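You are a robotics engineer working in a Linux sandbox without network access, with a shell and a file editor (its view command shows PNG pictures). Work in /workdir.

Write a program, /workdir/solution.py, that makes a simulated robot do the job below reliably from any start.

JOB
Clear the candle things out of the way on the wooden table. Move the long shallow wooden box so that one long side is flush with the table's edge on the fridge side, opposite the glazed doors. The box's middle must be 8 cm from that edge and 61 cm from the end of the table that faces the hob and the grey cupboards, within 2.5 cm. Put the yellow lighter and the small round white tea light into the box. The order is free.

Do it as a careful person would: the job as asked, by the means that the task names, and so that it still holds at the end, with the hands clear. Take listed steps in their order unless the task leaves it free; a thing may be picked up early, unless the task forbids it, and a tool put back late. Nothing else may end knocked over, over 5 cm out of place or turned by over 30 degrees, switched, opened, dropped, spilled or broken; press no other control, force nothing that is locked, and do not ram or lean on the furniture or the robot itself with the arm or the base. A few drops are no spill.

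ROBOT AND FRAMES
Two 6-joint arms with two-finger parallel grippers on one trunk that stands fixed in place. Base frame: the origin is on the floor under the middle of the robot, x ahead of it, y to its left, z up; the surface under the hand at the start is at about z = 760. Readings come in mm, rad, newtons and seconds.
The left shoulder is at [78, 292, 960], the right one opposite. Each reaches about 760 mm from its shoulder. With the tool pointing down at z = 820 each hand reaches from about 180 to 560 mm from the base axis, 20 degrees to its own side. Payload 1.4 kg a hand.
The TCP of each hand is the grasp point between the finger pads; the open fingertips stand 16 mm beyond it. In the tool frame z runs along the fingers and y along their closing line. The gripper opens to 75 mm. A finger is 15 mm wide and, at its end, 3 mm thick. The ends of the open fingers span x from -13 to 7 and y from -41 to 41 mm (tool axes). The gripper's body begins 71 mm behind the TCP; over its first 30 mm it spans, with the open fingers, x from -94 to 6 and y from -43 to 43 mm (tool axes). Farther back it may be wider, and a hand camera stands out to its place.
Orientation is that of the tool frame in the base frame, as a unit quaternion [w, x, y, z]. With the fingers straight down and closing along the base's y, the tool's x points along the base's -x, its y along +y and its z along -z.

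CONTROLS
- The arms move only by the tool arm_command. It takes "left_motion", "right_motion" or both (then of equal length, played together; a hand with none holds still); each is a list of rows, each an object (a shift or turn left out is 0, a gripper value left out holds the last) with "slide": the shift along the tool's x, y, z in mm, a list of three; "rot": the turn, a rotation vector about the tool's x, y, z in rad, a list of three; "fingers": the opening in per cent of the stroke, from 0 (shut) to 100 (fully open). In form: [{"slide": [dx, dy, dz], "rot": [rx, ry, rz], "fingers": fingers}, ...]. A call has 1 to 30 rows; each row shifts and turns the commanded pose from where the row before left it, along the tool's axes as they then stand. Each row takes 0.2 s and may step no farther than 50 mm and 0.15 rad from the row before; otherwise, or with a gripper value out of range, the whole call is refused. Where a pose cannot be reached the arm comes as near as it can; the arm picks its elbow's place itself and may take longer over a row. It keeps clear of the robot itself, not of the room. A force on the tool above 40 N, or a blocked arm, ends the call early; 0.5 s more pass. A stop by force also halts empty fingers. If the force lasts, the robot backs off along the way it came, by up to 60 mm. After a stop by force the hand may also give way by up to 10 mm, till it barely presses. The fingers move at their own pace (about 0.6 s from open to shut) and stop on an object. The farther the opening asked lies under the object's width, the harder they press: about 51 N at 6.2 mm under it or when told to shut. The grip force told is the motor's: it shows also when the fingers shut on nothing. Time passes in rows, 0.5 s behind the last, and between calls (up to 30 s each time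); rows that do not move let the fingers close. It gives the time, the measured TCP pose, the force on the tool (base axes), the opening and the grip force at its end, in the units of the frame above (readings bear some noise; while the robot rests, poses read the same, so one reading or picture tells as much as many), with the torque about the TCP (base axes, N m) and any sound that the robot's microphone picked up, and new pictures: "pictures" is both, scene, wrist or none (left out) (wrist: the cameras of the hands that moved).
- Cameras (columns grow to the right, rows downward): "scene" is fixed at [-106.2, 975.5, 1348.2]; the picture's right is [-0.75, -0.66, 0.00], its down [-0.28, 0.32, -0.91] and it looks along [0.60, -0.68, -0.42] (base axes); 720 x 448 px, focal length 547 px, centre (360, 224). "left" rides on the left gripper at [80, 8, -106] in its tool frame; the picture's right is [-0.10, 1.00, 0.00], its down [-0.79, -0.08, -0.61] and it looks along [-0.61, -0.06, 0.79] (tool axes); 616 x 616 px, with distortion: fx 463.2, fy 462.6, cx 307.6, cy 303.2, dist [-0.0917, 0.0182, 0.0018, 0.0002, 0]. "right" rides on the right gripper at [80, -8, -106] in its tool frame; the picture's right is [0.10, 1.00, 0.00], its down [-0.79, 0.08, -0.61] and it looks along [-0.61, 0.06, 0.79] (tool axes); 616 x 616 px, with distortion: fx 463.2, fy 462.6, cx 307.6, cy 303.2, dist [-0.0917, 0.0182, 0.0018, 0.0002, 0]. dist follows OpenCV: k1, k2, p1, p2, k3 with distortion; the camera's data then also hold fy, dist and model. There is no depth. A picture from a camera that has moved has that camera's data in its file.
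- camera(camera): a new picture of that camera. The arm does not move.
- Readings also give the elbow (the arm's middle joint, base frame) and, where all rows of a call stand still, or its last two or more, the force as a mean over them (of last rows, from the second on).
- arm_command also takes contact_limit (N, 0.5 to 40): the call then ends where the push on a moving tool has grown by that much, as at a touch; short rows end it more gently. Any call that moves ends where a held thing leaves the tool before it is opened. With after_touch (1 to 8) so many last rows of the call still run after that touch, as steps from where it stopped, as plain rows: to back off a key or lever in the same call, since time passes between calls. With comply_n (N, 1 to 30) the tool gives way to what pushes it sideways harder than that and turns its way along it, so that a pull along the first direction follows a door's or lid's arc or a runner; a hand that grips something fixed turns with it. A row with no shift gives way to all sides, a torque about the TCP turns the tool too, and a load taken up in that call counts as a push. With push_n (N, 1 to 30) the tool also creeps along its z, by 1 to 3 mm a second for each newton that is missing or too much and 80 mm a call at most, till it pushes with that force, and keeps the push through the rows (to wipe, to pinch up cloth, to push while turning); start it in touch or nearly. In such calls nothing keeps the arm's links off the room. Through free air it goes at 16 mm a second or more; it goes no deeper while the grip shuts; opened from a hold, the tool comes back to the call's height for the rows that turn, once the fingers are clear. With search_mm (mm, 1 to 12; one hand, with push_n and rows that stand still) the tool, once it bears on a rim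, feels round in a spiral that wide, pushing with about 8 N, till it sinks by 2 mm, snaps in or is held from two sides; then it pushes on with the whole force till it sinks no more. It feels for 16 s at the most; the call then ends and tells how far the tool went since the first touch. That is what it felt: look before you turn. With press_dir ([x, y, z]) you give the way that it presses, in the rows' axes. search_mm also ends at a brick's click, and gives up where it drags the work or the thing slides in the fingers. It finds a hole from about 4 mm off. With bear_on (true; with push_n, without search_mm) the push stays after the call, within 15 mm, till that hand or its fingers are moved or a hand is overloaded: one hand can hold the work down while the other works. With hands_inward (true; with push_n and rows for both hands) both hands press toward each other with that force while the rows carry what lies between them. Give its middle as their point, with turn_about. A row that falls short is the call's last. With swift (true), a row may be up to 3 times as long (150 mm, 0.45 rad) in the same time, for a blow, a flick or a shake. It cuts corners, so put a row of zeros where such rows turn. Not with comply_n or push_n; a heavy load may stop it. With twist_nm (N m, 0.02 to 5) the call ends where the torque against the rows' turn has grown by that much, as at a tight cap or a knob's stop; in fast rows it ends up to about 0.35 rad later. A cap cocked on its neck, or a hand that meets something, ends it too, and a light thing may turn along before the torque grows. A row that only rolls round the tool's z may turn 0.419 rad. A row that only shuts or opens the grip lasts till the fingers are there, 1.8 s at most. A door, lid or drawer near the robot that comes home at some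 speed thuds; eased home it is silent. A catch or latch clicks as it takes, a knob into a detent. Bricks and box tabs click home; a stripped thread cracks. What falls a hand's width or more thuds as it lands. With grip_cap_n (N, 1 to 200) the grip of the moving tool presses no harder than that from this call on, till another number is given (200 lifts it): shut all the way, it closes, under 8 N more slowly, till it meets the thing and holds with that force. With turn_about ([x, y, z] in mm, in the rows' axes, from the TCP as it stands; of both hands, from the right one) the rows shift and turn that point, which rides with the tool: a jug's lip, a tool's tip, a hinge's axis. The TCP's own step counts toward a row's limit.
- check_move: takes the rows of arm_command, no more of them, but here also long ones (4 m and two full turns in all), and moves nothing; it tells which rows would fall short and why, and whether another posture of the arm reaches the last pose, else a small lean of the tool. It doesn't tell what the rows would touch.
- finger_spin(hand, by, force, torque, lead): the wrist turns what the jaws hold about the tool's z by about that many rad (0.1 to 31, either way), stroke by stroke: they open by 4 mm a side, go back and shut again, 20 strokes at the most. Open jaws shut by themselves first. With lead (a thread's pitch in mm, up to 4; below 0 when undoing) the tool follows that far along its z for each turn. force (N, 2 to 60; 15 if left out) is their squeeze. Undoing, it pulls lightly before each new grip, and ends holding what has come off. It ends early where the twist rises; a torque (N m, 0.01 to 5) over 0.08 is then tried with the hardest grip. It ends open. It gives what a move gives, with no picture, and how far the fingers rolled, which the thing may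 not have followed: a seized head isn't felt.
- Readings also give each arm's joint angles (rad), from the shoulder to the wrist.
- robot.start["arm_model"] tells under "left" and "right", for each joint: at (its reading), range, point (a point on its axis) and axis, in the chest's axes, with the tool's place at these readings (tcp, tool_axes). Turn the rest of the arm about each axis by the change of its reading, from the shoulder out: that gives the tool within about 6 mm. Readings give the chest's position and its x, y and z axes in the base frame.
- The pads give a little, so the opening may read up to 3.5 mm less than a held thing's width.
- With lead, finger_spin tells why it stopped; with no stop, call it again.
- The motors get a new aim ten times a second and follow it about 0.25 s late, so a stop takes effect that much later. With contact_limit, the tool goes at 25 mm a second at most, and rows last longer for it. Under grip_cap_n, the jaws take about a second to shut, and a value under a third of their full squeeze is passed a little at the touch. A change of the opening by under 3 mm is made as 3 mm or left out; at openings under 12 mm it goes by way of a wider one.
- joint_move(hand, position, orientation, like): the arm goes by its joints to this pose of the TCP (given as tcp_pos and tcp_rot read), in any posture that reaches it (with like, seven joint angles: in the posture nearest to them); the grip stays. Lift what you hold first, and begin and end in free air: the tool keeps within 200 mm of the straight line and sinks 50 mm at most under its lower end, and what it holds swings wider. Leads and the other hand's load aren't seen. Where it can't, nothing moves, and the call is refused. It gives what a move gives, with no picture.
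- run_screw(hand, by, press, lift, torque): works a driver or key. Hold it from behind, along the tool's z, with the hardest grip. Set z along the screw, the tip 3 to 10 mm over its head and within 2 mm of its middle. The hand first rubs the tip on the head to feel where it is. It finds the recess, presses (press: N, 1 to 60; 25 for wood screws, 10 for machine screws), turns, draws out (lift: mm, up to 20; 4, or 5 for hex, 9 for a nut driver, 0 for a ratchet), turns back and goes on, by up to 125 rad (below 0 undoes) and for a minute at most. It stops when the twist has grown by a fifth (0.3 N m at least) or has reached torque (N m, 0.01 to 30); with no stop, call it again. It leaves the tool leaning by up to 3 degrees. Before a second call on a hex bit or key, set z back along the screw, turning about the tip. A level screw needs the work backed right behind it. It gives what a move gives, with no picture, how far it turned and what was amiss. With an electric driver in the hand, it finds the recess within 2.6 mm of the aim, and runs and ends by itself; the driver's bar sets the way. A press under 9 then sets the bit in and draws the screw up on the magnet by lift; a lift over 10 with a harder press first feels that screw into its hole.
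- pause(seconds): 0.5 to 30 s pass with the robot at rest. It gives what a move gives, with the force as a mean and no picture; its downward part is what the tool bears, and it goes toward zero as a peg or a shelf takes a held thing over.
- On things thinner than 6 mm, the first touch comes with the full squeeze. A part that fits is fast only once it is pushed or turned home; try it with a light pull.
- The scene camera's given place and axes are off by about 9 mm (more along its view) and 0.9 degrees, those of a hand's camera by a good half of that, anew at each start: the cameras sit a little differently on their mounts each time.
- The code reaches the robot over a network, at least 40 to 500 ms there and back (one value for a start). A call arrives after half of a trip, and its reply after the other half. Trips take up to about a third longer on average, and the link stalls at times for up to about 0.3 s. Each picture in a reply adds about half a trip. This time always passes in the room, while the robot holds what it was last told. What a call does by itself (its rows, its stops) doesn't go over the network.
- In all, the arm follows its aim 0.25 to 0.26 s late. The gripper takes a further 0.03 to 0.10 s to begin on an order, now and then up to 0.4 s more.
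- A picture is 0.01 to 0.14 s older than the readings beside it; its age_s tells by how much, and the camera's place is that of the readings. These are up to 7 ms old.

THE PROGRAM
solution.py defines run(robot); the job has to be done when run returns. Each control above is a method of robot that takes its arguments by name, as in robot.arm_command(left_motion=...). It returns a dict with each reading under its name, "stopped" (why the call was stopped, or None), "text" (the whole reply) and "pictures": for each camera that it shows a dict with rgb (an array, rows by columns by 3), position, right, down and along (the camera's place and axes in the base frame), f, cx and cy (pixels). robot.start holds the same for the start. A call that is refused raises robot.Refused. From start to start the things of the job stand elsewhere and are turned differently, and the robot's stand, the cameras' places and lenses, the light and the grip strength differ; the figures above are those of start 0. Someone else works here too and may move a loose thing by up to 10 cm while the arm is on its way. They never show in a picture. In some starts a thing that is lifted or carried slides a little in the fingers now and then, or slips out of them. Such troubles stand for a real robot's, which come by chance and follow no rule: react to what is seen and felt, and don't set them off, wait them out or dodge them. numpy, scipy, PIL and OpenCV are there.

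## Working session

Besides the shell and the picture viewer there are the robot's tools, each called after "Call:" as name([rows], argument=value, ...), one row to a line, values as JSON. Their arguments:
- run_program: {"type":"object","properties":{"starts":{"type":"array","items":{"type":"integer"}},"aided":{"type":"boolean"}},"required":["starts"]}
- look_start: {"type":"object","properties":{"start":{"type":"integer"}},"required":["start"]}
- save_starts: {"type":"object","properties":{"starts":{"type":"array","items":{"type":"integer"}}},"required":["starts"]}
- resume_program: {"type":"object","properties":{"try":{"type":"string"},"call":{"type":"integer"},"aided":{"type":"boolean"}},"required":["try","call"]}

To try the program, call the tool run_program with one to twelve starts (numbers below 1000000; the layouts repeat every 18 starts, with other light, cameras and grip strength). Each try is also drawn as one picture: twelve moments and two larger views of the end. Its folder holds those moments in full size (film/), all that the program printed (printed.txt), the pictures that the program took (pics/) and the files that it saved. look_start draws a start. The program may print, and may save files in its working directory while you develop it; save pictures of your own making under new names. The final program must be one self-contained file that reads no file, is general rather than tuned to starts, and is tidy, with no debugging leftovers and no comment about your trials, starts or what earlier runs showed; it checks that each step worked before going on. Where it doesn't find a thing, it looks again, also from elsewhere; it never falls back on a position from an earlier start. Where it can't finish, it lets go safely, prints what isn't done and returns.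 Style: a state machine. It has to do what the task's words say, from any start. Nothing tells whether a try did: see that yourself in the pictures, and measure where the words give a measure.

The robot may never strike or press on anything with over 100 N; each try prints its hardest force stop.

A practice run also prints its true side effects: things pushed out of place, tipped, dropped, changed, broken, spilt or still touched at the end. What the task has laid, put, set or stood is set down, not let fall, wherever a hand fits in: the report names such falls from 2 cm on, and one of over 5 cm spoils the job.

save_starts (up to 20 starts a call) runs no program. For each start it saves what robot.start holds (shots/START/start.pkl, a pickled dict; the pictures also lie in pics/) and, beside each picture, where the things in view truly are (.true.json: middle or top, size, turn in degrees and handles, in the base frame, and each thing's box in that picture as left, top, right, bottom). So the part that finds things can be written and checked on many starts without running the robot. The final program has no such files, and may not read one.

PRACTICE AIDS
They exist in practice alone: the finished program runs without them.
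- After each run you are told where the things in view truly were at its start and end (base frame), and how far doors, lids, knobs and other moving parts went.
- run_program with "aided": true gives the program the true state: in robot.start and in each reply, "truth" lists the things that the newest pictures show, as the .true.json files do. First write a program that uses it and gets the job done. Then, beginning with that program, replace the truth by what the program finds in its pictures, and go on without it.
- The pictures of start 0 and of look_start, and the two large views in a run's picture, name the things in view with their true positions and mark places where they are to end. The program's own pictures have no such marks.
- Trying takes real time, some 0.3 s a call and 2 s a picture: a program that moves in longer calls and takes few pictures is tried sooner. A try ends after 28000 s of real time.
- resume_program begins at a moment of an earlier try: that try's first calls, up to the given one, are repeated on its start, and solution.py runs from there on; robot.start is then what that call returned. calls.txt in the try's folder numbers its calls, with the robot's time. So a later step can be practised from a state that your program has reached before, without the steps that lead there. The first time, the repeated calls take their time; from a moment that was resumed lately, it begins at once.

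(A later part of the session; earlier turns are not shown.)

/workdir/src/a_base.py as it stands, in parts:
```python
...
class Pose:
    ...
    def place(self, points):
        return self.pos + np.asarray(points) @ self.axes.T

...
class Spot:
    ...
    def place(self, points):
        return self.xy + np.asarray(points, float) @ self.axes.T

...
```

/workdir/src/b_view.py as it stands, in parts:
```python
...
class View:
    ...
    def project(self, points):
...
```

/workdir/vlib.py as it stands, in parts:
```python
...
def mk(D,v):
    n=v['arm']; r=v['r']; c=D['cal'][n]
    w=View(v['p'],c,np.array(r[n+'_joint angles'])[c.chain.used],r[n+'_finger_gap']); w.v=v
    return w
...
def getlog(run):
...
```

```bash
cd /workdir && cat src/e_job.py src/z_debug.py
```

```text
# ---------------------------------------------------------------------------- the job

# Look-outs: x, distance to the arm's own side, z, and in degrees the yaw to the other side and the tilt.
SURVEY_POSTS = {"right": [(240, 90, 1025, 5, 7), (330, 200, 1085, 15, 33), (270, 240, 1050, 45, 16)],
                "left": [(230, 500, 1025, -12, 8), (260, 280, 1050, 0, 17), (330, 220, 1085, 30, 33),
                         (240, 190, 1020, 12, 5), (240, 50, 1025, 0, 7)]}
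MORE_SURVEY_POSTS = {"right": [(330, 60, 1085, 10, 28), (240, 200, 1025, 0, 7)],
                     "left": [(230, 400, 1025, 0, 6), (250, 580, 1000, -5, 8), (330, 300, 1070, 10, 25)]}
# These are counted from the box's goal.
REST = (270, 270, 1050, 45, 16)
WATCH_POSTS = [REST, (300, 280, 1080, 42, 30), (260, 270, 1050, 10, 18)]
CHECK_POSTS = [(240, 0, 1025, 0, 9), (330, 170, 1085, 30, 33), (260, 230, 1050, 0, 17), (340, 30, 1075, 0, 28)]

GRIP_FORCE = 20.0
HELD_GAPS = {"box": (4.0, 11.0), TEA_LIGHT: (30.0, 41.0), LIGHTER: (8.0, 26.0)}
MAX_TRIES, MAX_TROUBLES = 8, 20


class State(Enum):
    SURVEY, LOOK, DECIDE = auto(), auto(), auto()
    GRASP_BOX, SLIDE_BOX = auto(), auto()
    PICK, CARRY, WATCH_BOX, SET_DOWN = auto(), auto(), auto(), auto()
    RECOVER, FINISH, END = auto(), auto(), auto()


class Job:
    """The state machine. Each state is the method of that name and returns the next state."""

    def __init__(self, robot):
        self.robot = robot
        self.arms = self.left, self.right = Arm(robot, "left"), Arm(robot, "right")
        self.layout = Layout()
        self.goal = None
        self.tries = Counter()
        self.box_placed = False
        self.plan = None  # the Hold or Pick under way
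        self.bias = np.zeros(3)  # where the working hand finds things, against where they were seen from above
        self.drop = None
        self.holding = False

    def run(self):
        state = State.SURVEY
        while state is not State.END:
            try:
                state = getattr(self, state.name.lower())()
            except (Trouble, self.robot.Refused) as trouble:
                print(f"{state.name}: {trouble}")
                self.tries["troubles"] += 1
                state = State.RECOVER if self.tries["troubles"] <= MAX_TROUBLES + 2 else State.FINISH

    def pictures(self, arm, posts, middle=0.0):
        """One picture from each of the look-outs that the arm can reach."""
        for post in posts:
            if arm.stand_at(post, middle):
                yield arm.look()

    def rest(self, arm):
        arm.stand_at(REST, 0.0 if self.goal is None else self.goal.xy[1])

    def box_error(self):
        box = self.layout.box
        return box.distance(self.goal), abs(wrap(box.yaw - self.goal.yaw, np.pi))

    def survey(self):
        """Calibrate the hands, measure the table and find what stands on it."""
        layout, views = self.layout, {arm: [] for arm in self.arms}
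        for posts in (SURVEY_POSTS, MORE_SURVEY_POSTS):
            self.rest(self.left) if posts is MORE_SURVEY_POSTS else None
            for arm in (self.right, self.left):
                views[arm] += self.pictures(arm, posts[arm.name])
            if posts is SURVEY_POSTS:
                for arm in self.arms:
                    arm.calibration.fit(views[arm])
            everything = views[self.left] + views[self.right]
            layout.box = find_box(views[self.left])
            layout.pots, layout.mat = find_pots(everything), find_mat(everything)
            self.note_items(everything)
            self.goal = layout.box and find_goal(views[self.left], layout.box)
            if self.goal is not None:
                return State.DECIDE if len(layout.items) == len(ITEM_SIZE) else State.LOOK
        return State.FINISH

    def note_items(self, views):
        for name in ITEM_SIZE.keys() - self.layout.items.keys():
            spot = find_item(views, name)
            if spot is not None:
                self.layout.items[name] = spot

    def look(self):
        """Find the box and the items anew, from as many sides as it takes."""
        layout = self.layout
        layout.box, layout.items = None, {}
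        for arm in self.arms:
            views = []
            for view in self.pictures(arm, CHECK_POSTS + WATCH_POSTS[::-1], self.goal.xy[1]):
                views.append(view)
                layout.box = layout.box or find_box(views)
                self.note_items([view])
                if layout.box is not None and len(layout.items) == len(ITEM_SIZE):
                    return State.DECIDE
        return State.FINISH if layout.box is None else State.DECIDE

    def decide(self):
        """Choose the next step: the box first, unless an item is in its way."""
        distance, angle = self.box_error()
        leeway = 1.0 + 0.6 * self.box_placed + 0.25 * max(0, self.tries["box"] - 2)
        self.box_placed = distance < 7.0 * leeway and angle < deg(1.8) * leeway
        loose = [name for name in ITEM_SIZE if name in self.layout.items and not self.layout.in_box(name)]
        for name in ([] if self.box_placed else ["box"]) + loose:
            if self.tries[name] < MAX_TRIES:
                for arm in self.arms:
                    self.rest(arm)
                self.plan = (plan_hold(self.layout, self.arms, self.goal) if name == "box"
                             else plan_pick(self.layout, self.arms, name))
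                if self.plan is not None:
                    self.tries[name] += 1
                    return State.GRASP_BOX if name == "box" else State.PICK
        return State.FINISH

    def grip(self, name, force=200.0):
        arm = self.plan.arm
        self.holding = True
        arm.fingers(0, force)
        self.check_grip(name)

    def check_grip(self, name):
        least, most = HELD_GAPS[name]
        if not least < self.plan.arm.gap < most:
            self.layout.failures.append(self.plan.arm.pose)
            raise Trouble(f"the fingers do not hold the {name}")

    def release(self):
        """Open the fingers where they are and draw the hand back."""
        arm = self.plan.arm
        if self.holding:
            arm.fingers(max(arm.gap + 20, 34.0))
            self.holding = False
        arm.move(arm.pose.backed(70), within=10)
        self.rest(arm)

    def grasp_box(self):
        """Close in on the box's wall, looking on the way, and take hold of it."""
        hold, box = self.plan, self.layout.box
        arm = hold.arm
        arm.transit(hold.pose(box).backed(LOOK_BACK), WALL_GAP)
        for back, leeway in ((60.0, 18.0), (30.0, 10.0)):
            fit = fit_box([arm.look()], box)
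            if not fit.agrees or fit.spot.distance(box) > leeway:
                raise Trouble("the box is no longer where it was")
            box = fit.spot
            arm.move(hold.pose(box).backed(back), within=3)
        arm.move(hold.pose(box).shifted(14 * UP))
        height = arm.touch_down(hold.pose(box))
        if height > 15:
            raise Trouble("a finger has come down on the box's rim")
        arm.move(hold.pose(box).shifted((height + 4) * UP), within=2.5, stride=10)
        self.grip("box")
        self.bias = np.r_[box.xy - self.layout.box.xy, height + 4]
        return State.SLIDE_BOX

    def slide_box(self):
        hold = self.plan
        poses = [hold.pose(spot).shifted(self.bias) for spot in hold.route[1:-1:2] + hold.route[-1:]]
        hold.arm.glide(poses)
        hold.arm.move(poses[-1], within=2)
        self.release()
        return State.LOOK

    def sight_item(self, spot, floor, reach, least):
        """The item as the working hand sees it near the spot."""
        found = find_item([self.plan.arm.look()], self.plan.name, around(spot.xy, reach), floor, least)
        if found is None:
            raise Trouble(f"the {self.plan.name} is no longer where it was")
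        return Spot(found.xy, spot.yaw + wrap(found.yaw - spot.yaw, np.pi))

    def pick(self):
        """Close in on the item, looking on the way, feel for the table beside it and grip it."""
        pick = self.plan
        arm, spot = pick.arm, self.layout.items[pick.name]
        floor = expected_floor = self.layout.floor(spot.xy)
        arm.transit(pick.pose(spot, floor).backed(LOOK_BACK), ITEM_GAP[pick.name])
        spot = self.sight_item(spot, floor, 25.0, 0.55)
        arm.move(pick.pose(spot, floor).backed(50), within=2.5)
        spot = self.sight_item(spot, floor, 16.0, 0.35)
        arm.move(pick.pose(spot, floor).backed(22), within=2.5)
        for _ in range(3):
            floor += arm.touch_down(pick.pose(spot, floor))
            spot = self.sight_item(spot, floor, 22.0, 0.35)
            along, across = Spot(arm.pose.pos[:2], spot.yaw + pick.turn).local(pick.pose(spot, floor).pos[:2])
            print("   down", round(floor - expected_floor, 1), round(along, 1), round(across, 1))  # DEBUG
            if abs(along) < (12.0 if pick.name == LIGHTER else 5.0) and abs(across) < 7.0:
                self.bias = (floor - expected_floor) * UP
                self.grip(pick.name, GRIP_FORCE)
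                return State.CARRY
            arm.move(arm.pose.shifted(8 * UP), within=3)
            arm.move(pick.pose(spot, floor).shifted(8 * UP), within=2.5)
        self.layout.failures.append(arm.pose)
        raise Trouble(f"the fingers do not get round the {pick.name}")

    def carry(self):
        """Take the item over the box, low enough that a slip does no harm."""
        pick = self.plan
        arm = pick.arm
        height = (self.plan.pose(Spot(np.zeros(2)), TABLE_Z + CARRY_HEIGHT).pos + self.bias)[2]
        arm.move(Pose(at_height(arm.pose.pos[:2], height), arm.pose.axes), within=3, stride=10)
        self.check_grip(pick.name)
        self.drop = plan_drop(self.layout, arm, pick.name, pick.tilt, arm.joints)
        if self.drop is None:
            raise Trouble(f"the {arm.name} hand cannot take the {pick.name} to the box")
        arm.glide([Pose(at_height(self.drop.pos[:2], height), self.drop.axes)])
        return State.WATCH_BOX

    def watch_box(self):
        """Let the free hand see whether the box is still under the item."""
        box, views = self.layout.box, []
        free = self.right if self.plan.arm is self.left else self.left
        for view in self.pictures(free, WATCH_POSTS, self.goal.xy[1]):
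            views.append(view)
            fit = fit_box(views, box)
            if fit.agrees and fit.matched.sum() >= 4 and fit.spot.distance(box) < 20:
                return State.SET_DOWN
            found = find_box(views, around(box.xy, 130.0))
            if found is not None:
                self.layout.move_box(found)
                return State.CARRY
        return State.SET_DOWN

    def set_down(self):
        pick = self.plan
        self.check_grip(pick.name)
        drop = self.drop.shifted(self.bias)
        pick.arm.move(drop.shifted(18 * UP))
        if pick.arm.touch_down(drop) > 15 and self.tries["set down"] < MAX_TRIES:
            self.tries["set down"] += 1
            self.layout.failures.append(self.drop)
            return State.CARRY
        self.release()
        return State.LOOK

    def recover(self):
        """Set down what is held, let go and bring both hands back."""
        if self.plan is not None and self.plan.arm.pose.pos[2] < TABLE_Z + POT_HEIGHT:
            arm = self.plan.arm
            if self.holding and arm.gap > HELD_GAPS["box"][0] and isinstance(self.plan, Pick):
                arm.touch_down(arm.pose)
            self.release()
        for arm in self.arms:
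            self.rest(arm)
        if self.tries["troubles"] > MAX_TROUBLES:
            return State.FINISH
        return State.SURVEY if self.goal is None else State.LOOK

    def finish(self):
        """Tell what the last look has shown."""
        undone = [f"the {name} is not in the box" for name in ITEM_SIZE if not self.layout.in_box(name)]
        if self.layout.box is None or self.goal is None:
            undone.insert(0, "the box or the table's edges cannot be found")
        elif not self.box_placed:
            undone.insert(0, f"the box is {self.box_error()[0]:.0f} mm from its place")
        print("Not done: " + "; ".join(undone) if undone else "Done: the box is in its place with both things in it")
        return State.END


def run(robot):
    Job(robot).run()


class _Tap:
    def __init__(s, robot):
        s.r, s.start, s.Refused, s.tag, s.log = robot, robot.start, robot.Refused, '', [dict(robot.start, tag='start')]
        s.trace = []
    def __getattr__(s, name):
        def call(**kw):
            r = getattr(s.r, name)(**kw)
            d = dict(s.log[-1] if name == 'camera' else {}); d.update(r, tag=s.tag, call=name); d.pop('arm_model', None); d['args'] = kw; s.log.append(d)
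            for h in ('left', 'right'):
                if h + '_motion' in kw:
                    s.trace.append(f"{len(s.log)-1} {s.tag} t{r['time_s']} {h} n{len(kw[h+'_motion'])} {r[h+'_tcp_pos']} F{r[h+'_wrist_force']} gap {r[h+'_finger_gap']} {(r['stopped'] or '')[:110]} {[l[:150] for l in r['text'].splitlines() if 'reach' in l or 'sound' in l]}")
            if name == 'camera': s.trace.append(f"{len(s.log)-1} {s.tag} camera {kw['camera']}")
            return r
        return call


def run(robot):
    import pickle, traceback
    np.set_printoptions(precision=1, suppress=True, linewidth=160)
    tap = _Tap(robot); job = Job(tap); notes = []
    def spy(name):
        f = getattr(job, name)
        def g():
            tap.tag = name; n = f(); lay = job.layout
            s = f"== {name}->{n.name} call {len(tap.log)-1}"
            if name in ('survey', 'look', 'watch_box'):
                s += f" box {lay.box and np.r_[lay.box.xy, np.degrees(lay.box.yaw)]} " + " ".join(f"{k[:3]} {np.r_[v.xy, np.degrees(v.yaw)]}" for k, v in lay.items.items())
            if name == 'survey': s += f" goal {job.goal and job.goal.xy} pots {[np.r_[p, r].round() for p, r in lay.pots]}"
            if name == 'decide' and n.name != 'FINISH':
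                p = job.plan; s += f" {p.arm.name} turn {np.degrees(p.turn):.0f} tilt {np.degrees(p.tilt):.0f} {getattr(p, 'point', '')}"
            if name in ('grasp_box', 'pick'): s += f" bias {job.bias} gap {job.plan.arm.gap}"
            tap.trace.append(s)
            if name == 'finish': print(dict(job.tries), 'goal', job.goal and job.goal.xy, 'box', lay.box and lay.box.xy)
            return n
        setattr(job, name, g)
    for st in State:
        if st is not State.END: spy(st.name.lower())
    import builtins
    def _print(*a):
        t = ' '.join(map(str, a)); tap.trace.append('!! ' + t)
        if not t.startswith('  '): builtins.print(t[:130])
    globals()['print'] = _print
    try: job.run()
    finally:
        cal = {a.name: (a.chain.rest - a.calibration.chain.rest, a.calibration.camera_shift, a.calibration.camera_turn, a.calibration.wood) for a in job.arms}
        pickle.dump(tap.log, open('log.pkl', 'wb')); pickle.dump(cal, open('cal.pkl', 'wb')); open('trace.txt', 'w').write('\n'.join(tap.trace))
```

```bash
cd /workdir && ls runs | tail -20 && cat vlib.py && grep -E '^(==|!!)' runs/012_start18/trace.txt | cut -c1-220 | head -70
```

```text
010_start10
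010_start11
010_start12
010_start13
010_start14
010_start15
010_start16
010_start17
010_start6
010_start7
010_start8
010_start9
011_start10
011_start12
011_start14
011_start16
011_start17
012_start18
012_start19
013_start18
from lib import *; from mont import mont
import glob,time,sys,os
for _f in('a_base','b_view','b_find'):
    if os.path.exists(f'src/{_f}.py'): exec(open(f'src/{_f}.py').read())
np.set_printoptions(precision=1,suppress=True,linewidth=200)
FILES=sorted(glob.glob('data/0*.pkl'))
def getrun(f,cache=True):
    D=pickle.load(open(f,'rb')); s=D['start']
    chest=Pose(np.array(s["chest position"],float),np.array(s["chest axes"],float).T)
    D['cal']={n:Calibration(Chain(s['arm_model'][n],chest)) for n in('left','right')}
    cf=f[:-4]+'.cal'
    if cache and os.path.exists(cf):
        C=pickle.load(open(cf,'rb'))
        for n,c in D['cal'].items():
            off,c.camera_shift,c.camera_turn,c.wood=C[n]
            c.chain=c.nominal.with_offsets(off,c.nominal.solve(Pose.downward([330.0,c.nominal.points[0][1],900.0],0.0,0.0),c.nominal.rest))
    return D
def mk(D,v):
    n=v['arm']; r=v['r']; c=D['cal'][n]
    w=View(v['p'],c,np.array(r[n+'_joint angles'])[c.chain.used],r[n+'_finger_gap']); w.v=v
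    return w
def tspot(v,n): b=v['T'][n]; return Spot(np.array(b['centre'][:2]),deg(b['yaw']))
def survey(D,n): return [v for v in D['V'] if v['arm']==n and v['tag']=='survey' and v['k']<=16]
def over(w,z,x0,x1,y0,y1,res,ch=None,gain=110):
    xy=np.stack(np.meshgrid(np.arange(x1,x0,-res),np.arange(y1,y0,-res),indexing='ij'),-1)
    t,ok=w.sample(xy,z)
    if ch is not None: t=np.repeat((t@np.array(ch,np.float32))[...,None],3,-1)
    im=np.uint8(np.clip(170+gain*t[...,::-1],0,255)); im[~ok]=(60,0,60); return np.ascontiguousarray(im)
def getlog(run):
    L=load(run); T={}; V=[]; s=L[0]
    for k,r in enumerate(L):
        for t in r.get('truth',[]): T[t['name']]=t
        for n,p in r.get('pictures',{}).items():
            if n!='scene': V.append(dict(k=k,tag=r['tag'],arm=n,p=p,r=r,T=dict(T),seen=[t['name'] for t in r.get('truth',[])]))
    chest=Pose(np.array(s["chest position"],float),np.array(s["chest axes"],float).T)
    D=dict(start=s,V=V,L=L,cal={n:Calibration(Chain(s['arm_model'][n],chest)) for n in('left','right')})
    if 'drop-leaf table' in T: D['ty']=T['drop-leaf table']['top'][1]
    C=pickle.load(open(f'runs/{run}/cal.pkl','rb'))
    for n,c in D['cal'].items():
        off,c.camera_shift,c.camera_turn,c.wood=C[n]
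        c.chain=c.nominal.with_offsets(off,c.nominal.solve(Pose.downward([330.0,c.nominal.points[0][1],900.0],0.0,0.0),c.nominal.rest))
    return D
== survey->DECIDE call 16 box [408.9 203.8  -0.2] lig [ 573.8 -133.  -135.4] tea [582.   18.5   0. ] goal [333.2  54.3] pots [array([ 680., -173.,   47.]), array([667., -53.,  39.])]
== decide->GRASP_BOX call 18 left turn 0 tilt 0 [ 0. 76.]
== grasp_box->SLIDE_BOX call 38 bias [-3.2  0.4  2. ] gap 6.9
== slide_box->LOOK call 59
== look->DECIDE call 63 box [339.5  60.4  89.9] lig [ 570.3 -126.9 -137.8] tea [576.  23.   0.]
== decide->GRASP_BOX call 64 left turn 180 tilt 0 [  0. -76.]
== grasp_box->SLIDE_BOX call 82 bias [-1.3 -7.   4. ] gap 6.9
== slide_box->LOOK call 90
== look->DECIDE call 94 box [338.7  -1.4  89.6] lig [ 569.7 -126.4 -137.8] tea [577.5  23.    0. ]
== decide->GRASP_BOX call 95 left turn 180 tilt 0 [  0. -76.]
== grasp_box->SLIDE_BOX call 113 bias [-9.  -7.5  5.1] gap 6.9
== slide_box->LOOK call 123
== look->DECIDE call 127 box [332.4  49.4  89.4] lig [ 569.6 -126.4 -138.3] tea [576.  23.   0.]
== decide->PICK call 128 left turn -38 tilt 24 
!!    down 2.6 2.9 17.4
!!    down 1.0 -8.7 -11.1
!!    down 1.1 3.0 11.1
!! PICK: the fingers do not get round the tea light
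== recover->LOOK call 176
== look->DECIDE call 180 box [332.1  48.8  89.4] lig [ 569.8 -126.6 -137.7] tea [579.  26.   0.]
== decide->PICK call 181 left turn -28 tilt 30 
!! PICK: the tea light is no longer where it was
== recover->LOOK call 196
== look->DECIDE call 200 box [331.8  48.3  89.4] lig [ 569.8 -127.6 -138.6] tea [579.  26.   0.]
== decide->PICK call 201 left turn -28 tilt 30 
!! PICK: the tea light is no longer where it was
== recover->LOOK call 216
== look->DECIDE call 220 box [332.7  49.5  89.6] lig [ 570.2 -125.5 -137.7] tea [579.  26.   0.]
== decide->PICK call 221 left turn -28 tilt 30 
!! PICK: the tea light is no longer where it was
== recover->LOOK call 241
== look->DECIDE call 245 box [332.2  48.9  89.4] lig [ 569.1 -127.4 -138.3] tea [579.  26.   0.]
== decide->PICK call 246 left turn -28 tilt 30 
!! PICK: the tea light is no longer where it was
== recover->LOOK call 260
== look->DECIDE call 264 box [332.1  48.9  89.4] lig [ 569.4 -127.2 -137.6] tea [579.  26.   0.]
== decide->PICK call 265 left turn -28 tilt 30 
!! PICK: the tea light is no longer where it was
== recover->LOOK call 279
== look->DECIDE call 283 box [332.5  49.1  89.5] lig [ 569.9 -126.5 -137.2] tea [579.   24.5   0. ]
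== decide->PICK call 284 left turn -28 tilt 30 
!! PICK: the tea light is no longer where it was
== recover->LOOK call 299
== look->DECIDE call 303 box [332.2  49.2  89.5] lig [ 569.6 -126.6 -138.2] tea [580.5  27.5   0. ]
== decide->PICK call 304 left turn -28 tilt 30 
!! PICK: the tea light is no longer where it was
== recover->LOOK call 318
== look->DECIDE call 322 box [332.6  48.9  89.5] lig [ 569.9 -127.1 -138.5] tea [579.  26.   0.]
== decide->PICK call 323 right turn 180 tilt 39 
!!    down 1.8 -12.4 0.1
!!    down 1.7 -0.2 0.2
== pick->CARRY call 350 bias [0.  0.  1.7] gap 21.2
== carry->WATCH_BOX call 360
== watch_box->SET_DOWN call 361 box [332.6  48.9  89.5] lig [ 569.9 -127.1 -138.5] tea [579.  26.   0.]
== set_down->LOOK call 374
== look->DECIDE call 402 box [332.5  48.6  89.5] tea [579.  26.   0.]
== decide->FINISH call 402
!! Not done: the tea light is not in the box; the lighter is not in the box
== finish->END call 402
!! {'box': 3, 'tea light': 8, 'troubles': 8, 'lighter': 1} goal [333.2  54.3] box [332.5  48.6]
```

```bash
cd /workdir && ls runs/012_start18 runs/012_start18/film | head -40; grep -E ' pick ' runs/012_start18/trace.txt | head -45 | cut -c1-200
```

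```text
runs/012_start18:
cal.pkl
calls.txt
film
film.png
log.pkl
pics
printed.txt
solution.py
trace.txt

runs/012_start18/film:
00_0s.png
01_26s.png
02_48s.png
03_72s.png
04_94s.png
05_123s.png
06_155s.png
07_193s.png
08_245s.png
09_306s.png
10_384s.png
11_467s.png
129 pick t154.6 left n16 [533.0, 52.7, 883.8] F[-10.8, 6.2, -1.7] gap 64.4  []
130 pick camera left
131 pick t156.1 left n4 [554.5, 35.6, 825.1] F[-7.6, 4.4, 1.3] gap 64.4  []
132 pick t156.9 left n1 [557.4, 31.7, 826.2] F[3.3, -0.9, 1.3] gap 64.4  []
133 pick t157.7 left n1 [554.3, 32.5, 819.5] F[5.1, -2.0, 0.3] gap 64.4  []
134 pick t158.5 left n1 [553.8, 33.3, 819.4] F[3.3, -2.5, 0.1] gap 64.4  []
135 pick camera left
136 pick t159.6 left n2 [562.5, 26.0, 807.7] F[-9.7, 6.5, -0.6] gap 64.4  []
137 pick t160.5 left n1 [562.0, 24.8, 800.0] F[-1.6, 1.2, 0.9] gap 64.4  []
138 pick t161.2 left n1 [569.3, 19.9, 793.6] F[-13.4, 7.6, 0.8] gap 64.4  []
139 pick t162.0 left n1 [570.1, 19.4, 790.6] F[-6.1, 4.2, 1.4] gap 64.4  []
140 pick t162.8 left n1 [567.7, 21.1, 781.6] F[-10.5, 6.6, 0.9] gap 64.2  []
141 pick t163.6 left n1 [568.2, 20.7, 781.7] F[4.4, -1.7, 4.0] gap 64.2  []
142 pick t164.3 left n1 [568.0, 20.3, 781.4] F[7.9, -4.2, 6.0] gap 64.2  []
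143 pick camera left
144 pick t165.2 left n1 [567.7, 20.7, 781.9] F[-3.4, 2.4, 1.6] gap 64.2  []
145 pick t166.0 left n1 [568.4, 20.5, 783.9] F[-6.8, 3.7, -0.3] gap 64.4  []
146 pick t166.8 left n1 [568.7, 20.0, 789.2] F[-11.5, 6.2, -0.3] gap 64.4  []
147 pick t167.6 left n1 [582.6, 27.0, 796.1] F[-8.1, 2.9, 0.0] gap 64.4  []
148 pick t168.3 left n1 [579.7, 34.4, 785.3] F[5.5, -3.1, -0.8] gap 64.4  []
149 pick t169.3 left n1 [581.8, 32.7, 787.4] F[13.3, -6.4, -1.2] gap 64.4  []
150 pick t170.2 left n1 [579.4, 33.3, 780.8] F[-6.0, 3.2, 1.2] gap 64.4  []
151 pick t171.2 left n1 [580.0, 31.9, 780.4] F[-6.6, 2.8, 2.4] gap 64.4  []
152 pick t172.0 left n1 [583.1, 31.2, 780.3] F[5.9, -1.9, 3.8] gap 64.2  []
153 pick t172.7 left n1 [582.9, 31.2, 780.2] F[7.3, -3.5, 5.1] gap 64.4  []
154 pick camera left
155 pick t173.7 left n1 [582.5, 31.5, 780.7] F[-7.7, 4.0, 0.9] gap 64.4  []
156 pick t174.4 left n1 [584.4, 30.4, 788.9] F[1.9, -0.7, -0.1] gap 64.4  []
157 pick t175.2 left n1 [573.5, 31.2, 781.9] F[12.5, -5.7, -0.3] gap 64.2  []
158 pick t176.0 left n1 [562.8, 28.7, 781.4] F[-0.7, 0.8, -1.4] gap 64.4  []
159 pick t176.8 left n1 [568.5, 26.3, 791.6] F[-6.9, 2.9, -0.9] gap 64.4  []
160 pick t177.6 left n1 [570.1, 26.6, 792.1] F[7.1, -3.4, 0.0] gap 64.4  []
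161 pick t178.3 left n1 [567.8, 27.3, 783.6] F[5.6, -3.1, -0.4] gap 64.4  []
162 pick t179.1 left n1 [568.8, 27.7, 782.0] F[-11.1, 4.1, 0.6] gap 64.4  []
163 pick t179.9 left n1 [570.9, 26.2, 780.6] F[-7.9, 4.3, 0.2] gap 64.4  []
164 pick t180.7 left n1 [572.1, 25.7, 780.6] F[7.4, -4.7, 2.9] gap 64.2  []
165 pick t181.4 left n1 [571.3, 25.2, 779.9] F[-11.6, 6.0, 3.5] gap 64.4  []
166 pick camera left
167 pick t182.3 left n1 [567.4, 28.3, 782.1] F[-12.2, 5.6, 0.3] gap 64.4  []
168 pick t183.1 left n1 [569.2, 26.6, 782.9] F[-7.7, 4.2, 0.5] gap 64.4  []
169 pick t183.9 left n1 [572.3, 26.0, 781.5] F[3.1, -1.4, -0.7] gap 64.4  []
170 pick t184.7 left n1 [571.3, 26.0, 781.8] F[-1.0, 0.7, -1.6] gap 64.4  []
171 pick t185.5 left n1 [585.2, 28.4, 809.7] F[-12.3, 5.6, 1.2] gap 64.4  []
172 pick t186.4 left n2 [579.4, 33.9, 782.4] F[2.8, -2.1, 0.9] gap 64.4  []
173 pick t187.2 left n1 [580.1, 33.7, 781.7] F[9.3, -4.6, -1.1] gap 64.4  []
```

```bash
cd /workdir && cat mont.py | head -30; ls runs/012_start18/pics | head -40 | tr '\n' ' '; cat > t_raw.py <<'E'
from vlib import *
D=getlog(sys.argv[1]); ks=list(map(int,sys.argv[2:]))
ims=[]
for v in D['V']:
    if v['k'] in ks:
        w=mk(D,v); im=np.ascontiguousarray(v['p']['rgb'][...,::-1]).copy()
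        for p in ([0,0,0],[-1.5,0,11]):
            c=w.project(w.tool.place(np.array(p,float))); cv2.circle(im,tuple(np.int32(c)),3,(0,0,255),-1)
        ims.append(im)
cv2.imwrite('x.png',np.vstack([np.hstack(ims[i:i+2]) for i in range(0,len(ims),2)]))
E
python t_raw.py 012_start18 130 135 143 154
```

```text
import sys,cv2,numpy as np
def mont(files,out,cols=3,scale=1.0,labels=None):
    ims=[cv2.imread(f) if isinstance(f,str) else f for f in files]
    ims=[cv2.resize(i,None,fx=scale,fy=scale,interpolation=cv2.INTER_AREA if scale<1 else cv2.INTER_CUBIC) for i in ims]
    h=max(i.shape[0] for i in ims);w=max(i.shape[1] for i in ims)
    rows=(len(ims)+cols-1)//cols
    M=np.zeros((rows*h,cols*w,3),np.uint8)
    for k,i in enumerate(ims):
        y,x=(k//cols)*h,(k%cols)*w
        M[y:y+i.shape[0],x:x+i.shape[1]]=i
        l=labels[k] if labels else (files[k][-28:] if isinstance(files[k],str) else str(k))
        cv2.putText(M,str(l),(x+3,y+14),0,0.45,(0,255,255),1)
    cv2.imwrite(out,M)
if __name__=='__main__':
    mont(sys.argv[4:],sys.argv[1],int(sys.argv[2]),float(sys.argv[3]))
000_left.json 000_left.png 000_right.json 000_right.png 000_scene.json 000_scene.png 002_right.json 002_right.png 004_right.json 004_right.png 007_right.json 007_right.png 009_left.json 009_left.png 012_left.json 012_left.png 014_left.json 014_left.png 016_left.json 016_left.png 019_left.json 019_left.png 024_left.json 024_left.png 030_left.json 030_left.png 073_left.json 073_left.png 075_left.json 075_left.png 079_left.json 079_left.png 083_left.json 083_left.png 110_left.json 110_left.png 112_left.json 112_left.png 116_left.json 116_left.png 
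```

View /workdir/x.png

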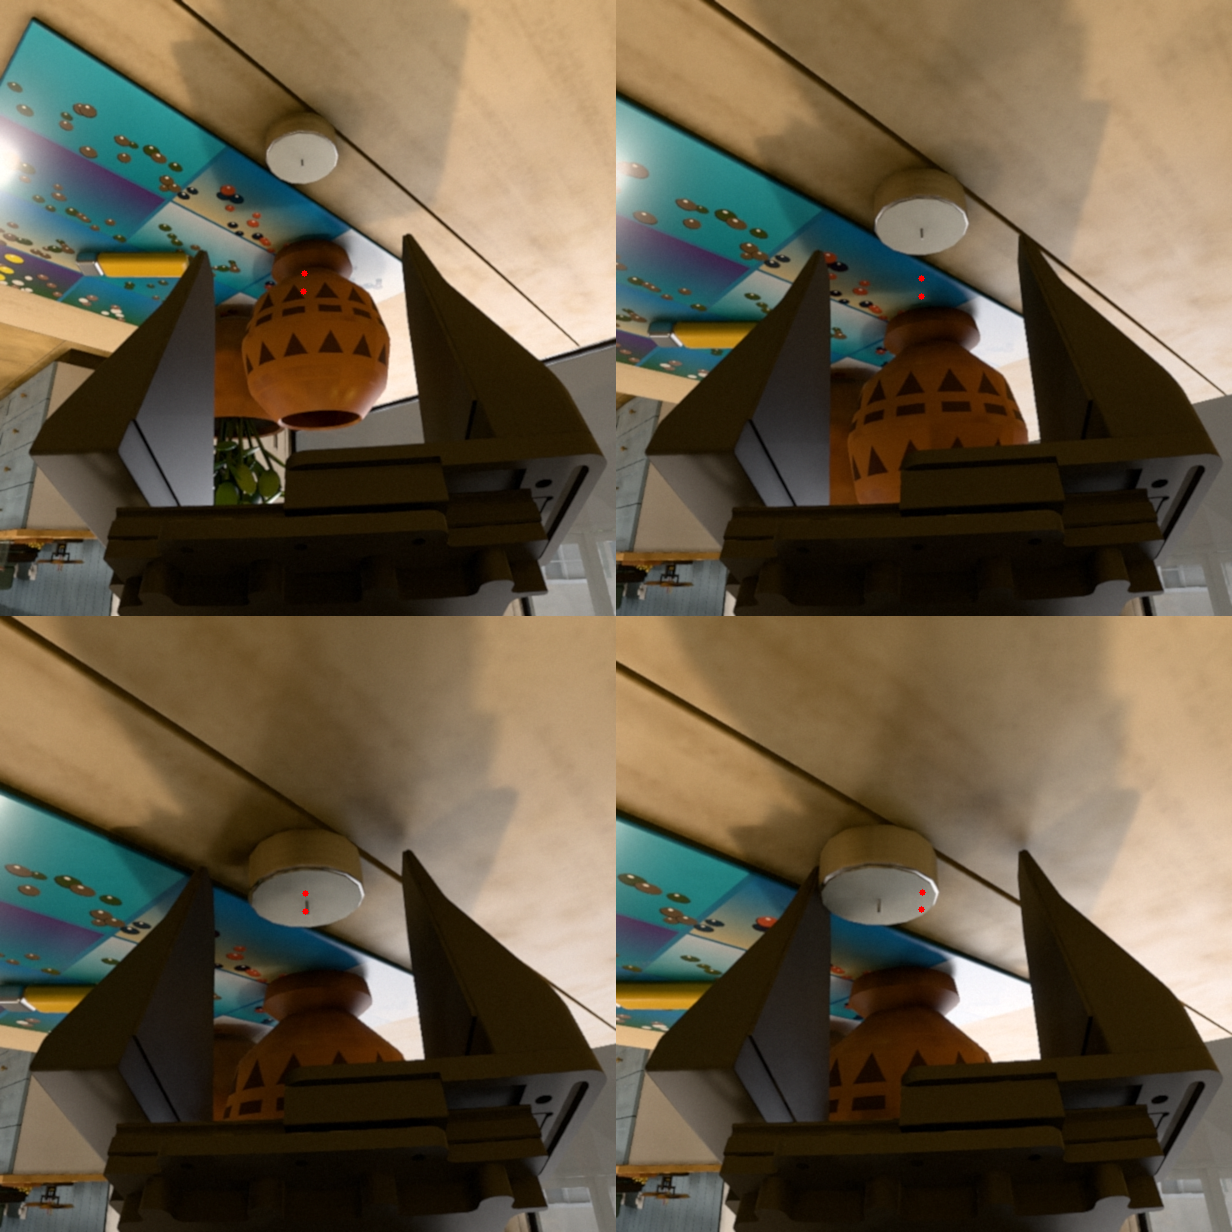

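```bash
cd /workdir && grep -E ' (set_down|carry|watch_box) ' runs/012_start18/trace.txt | cut -c1-330 | head -30; grep -E '^(==|!!)' runs/012_start19/trace.txt | cut -c1-200 | head -40
```

```text
351 carry t409.4 right n5 [560.2, -140.4, 791.6] F[0.3, 0.6, -3.2] gap 21.2  []
352 carry t410.5 right n3 [572.0, -138.3, 817.8] F[5.5, 0.3, -2.0] gap 21.2  []
353 carry t411.7 right n3 [543.1, -123.1, 823.0] F[5.8, 1.4, -1.7] gap 21.2  []
354 carry t412.9 right n3 [509.1, -105.6, 816.7] F[8.6, 0.5, -1.6] gap 21.2  []
355 carry t414.1 right n3 [477.2, -91.8, 817.5] F[3.8, 1.0, -2.1] gap 21.2  []
356 carry t415.2 right n3 [447.9, -75.5, 817.3] F[6.8, 1.7, -2.3] gap 21.2  []
357 carry t416.4 right n3 [416.5, -59.2, 817.2] F[3.8, 1.9, -1.2] gap 21.2  []
358 carry t417.6 right n3 [386.5, -45.1, 817.7] F[2.4, 1.5, -1.7] gap 21.2  []
359 carry t418.8 right n3 [352.0, -30.8, 815.1] F[2.6, 3.1, -1.4] gap 21.2  []
360 carry t419.9 right n3 [324.6, -13.0, 818.0] F[3.9, 3.3, -2.1] gap 21.2  []
361 watch_box camera left
362 set_down t420.8 right n1 [322.2, -16.1, 804.2] F[0.6, 0.9, 2.2] gap 21.2  []
363 set_down t421.6 right n1 [320.8, -17.6, 797.2] F[-0.6, -0.7, 2.3] gap 21.2  []
364 set_down t422.4 right n1 [323.5, -15.1, 791.6] F[-0.6, -0.2, 2.6] gap 21.2  []
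365 set_down t423.2 right n1 [322.8, -14.1, 786.3] F[0.2, -0.3, 3.0] gap 21.2  []
366 set_down t423.9 right n1 [323.4, -14.7, 781.0] F[-0.9, -0.6, 3.2] gap 21.2  []
367 set_down t424.7 right n1 [326.5, -11.2, 781.1] F[-1.7, -2.9, 6.5] gap 21.2  []
368 set_down t425.5 right n1 [326.1, -10.9, 780.3] F[-1.5, -1.0, 8.6] gap 21.2  []
369 set_down t426.7 right n2 [325.5, -9.7, 780.6] F[-1.7, -1.2, 7.9] gap 40.9  []
370 set_down t427.6 right n4 [301.0, -29.1, 786.8] F[3.9, 3.6, -4.0] gap 41.2  ["right hand out of reach, approached as far as the arm can: row 2 (row 2: the arm would meet the robot's body; short by 4.0 mm and 0.0 rad)"]
371 set_down t428.4 right n3 [300.9, -29.0, 786.8] F[2.0, 1.5, -1.9] gap 41.2  ["right hand out of reach, approached as far as the arm can: row 1 (row 1: the arm would meet the robot's body; short by 16.0 mm and 0.017 rad)"]
372 set_down t429.2 right n3 [300.9, -29.0, 786.8] F[2.6, 1.4, -2.3] gap 41.2  ["right hand out of reach, approached as far as the arm can: row 1 (row 1: the arm would meet the robot's body; short by 17.0 mm and 0.017 rad)"]
373 set_down t430.0 right n3 [300.9, -29.0, 786.8] F[1.0, 1.7, -2.4] gap 41.2  ["right hand out of reach, approached as far as the arm can: row 1 (row 1: the arm would meet the robot's body; short by 17.0 mm and 0.017 rad)"]
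374 set_down t433.2 right n13 [266.3, -219.4, 1045.0] F[-0.9, 0.8, -2.0] gap 20.9  []
== survey->DECIDE call 16 box [441.  181.6  -0.3] tea [568.5  47.    0. ] lig [ 571.9 -136.5 -136.1] goal [329.3  58.1] pots [array([ 679., -174.,   47.]), array([662., -54.,  41.])]
== decide->GRASP_BOX call 18 left turn 0 tilt 0 [ 0. 76.]
== grasp_box->SLIDE_BOX call 34 bias [-3.4 -2.   3.1] gap 6.8
== slide_box->LOOK call 56
== look->DECIDE call 60 box [332.4  51.5  89.8] lig [ 568.8 -128.7 -141.8] tea [565.5  50.    0. ]
== decide->GRASP_BOX call 61 left turn 180 tilt 0 [  0. -76.]
== grasp_box->SLIDE_BOX call 77 bias [-6.1 -7.4  5.8] gap 6.8
== slide_box->LOOK call 85
== look->DECIDE call 89 box [332.3  51.7  89.8] lig [ 571.3 -127.1 -139. ] tea [565.5  50.    0. ]
== decide->GRASP_BOX call 90 left turn 180 tilt 0 [  0. -76.]
== grasp_box->SLIDE_BOX call 106 bias [-6.1 -7.6  5. ] gap 6.8
== slide_box->LOOK call 114
== look->DECIDE call 118 box [327.4  56.4  89.6] lig [ 569.2 -129.2 -140.3] tea [565.5  50.    0. ]
== decide->PICK call 119 left turn -26 tilt 21 
!!    down 2.4 -6.3 -0.8
!!    down 2.6 -1.1 2.1
== pick->CARRY call 143 bias [0.  0.  2.6] gap 36.2
== carry->WATCH_BOX call 153
== watch_box->SET_DOWN call 154 box [327.4  56.4  89.6] lig [ 569.2 -129.2 -140.3] tea [565.5  50.    0. ]
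== set_down->LOOK call 166
== look->DECIDE call 168 box [327.5  56.3  89.7] tea [333. 113.   0.] lig [ 569.5 -129.  -141.2]
== decide->PICK call 169 right turn 180 tilt 42 
!!    down 0.9 -1.8 1.3
== pick->CARRY call 185 bias [0.  0.  0.9] gap 21.2
== carry->WATCH_BOX call 196
== watch_box->SET_DOWN call 197 box [327.5  56.3  89.7] tea [333. 113.   0.] lig [ 569.5 -129.  -141.2]
== set_down->LOOK call 210
== look->DECIDE call 238 box [327.4  58.6  89.7] tea [333.  114.5   0. ]
== decide->FINISH call 238
!! Not done: the lighter is not in the box
== finish->END call 238
!! {'box': 3, 'tea light': 1, 'lighter': 1} goal [329.3  58.1] box [327.4  58.6]
```

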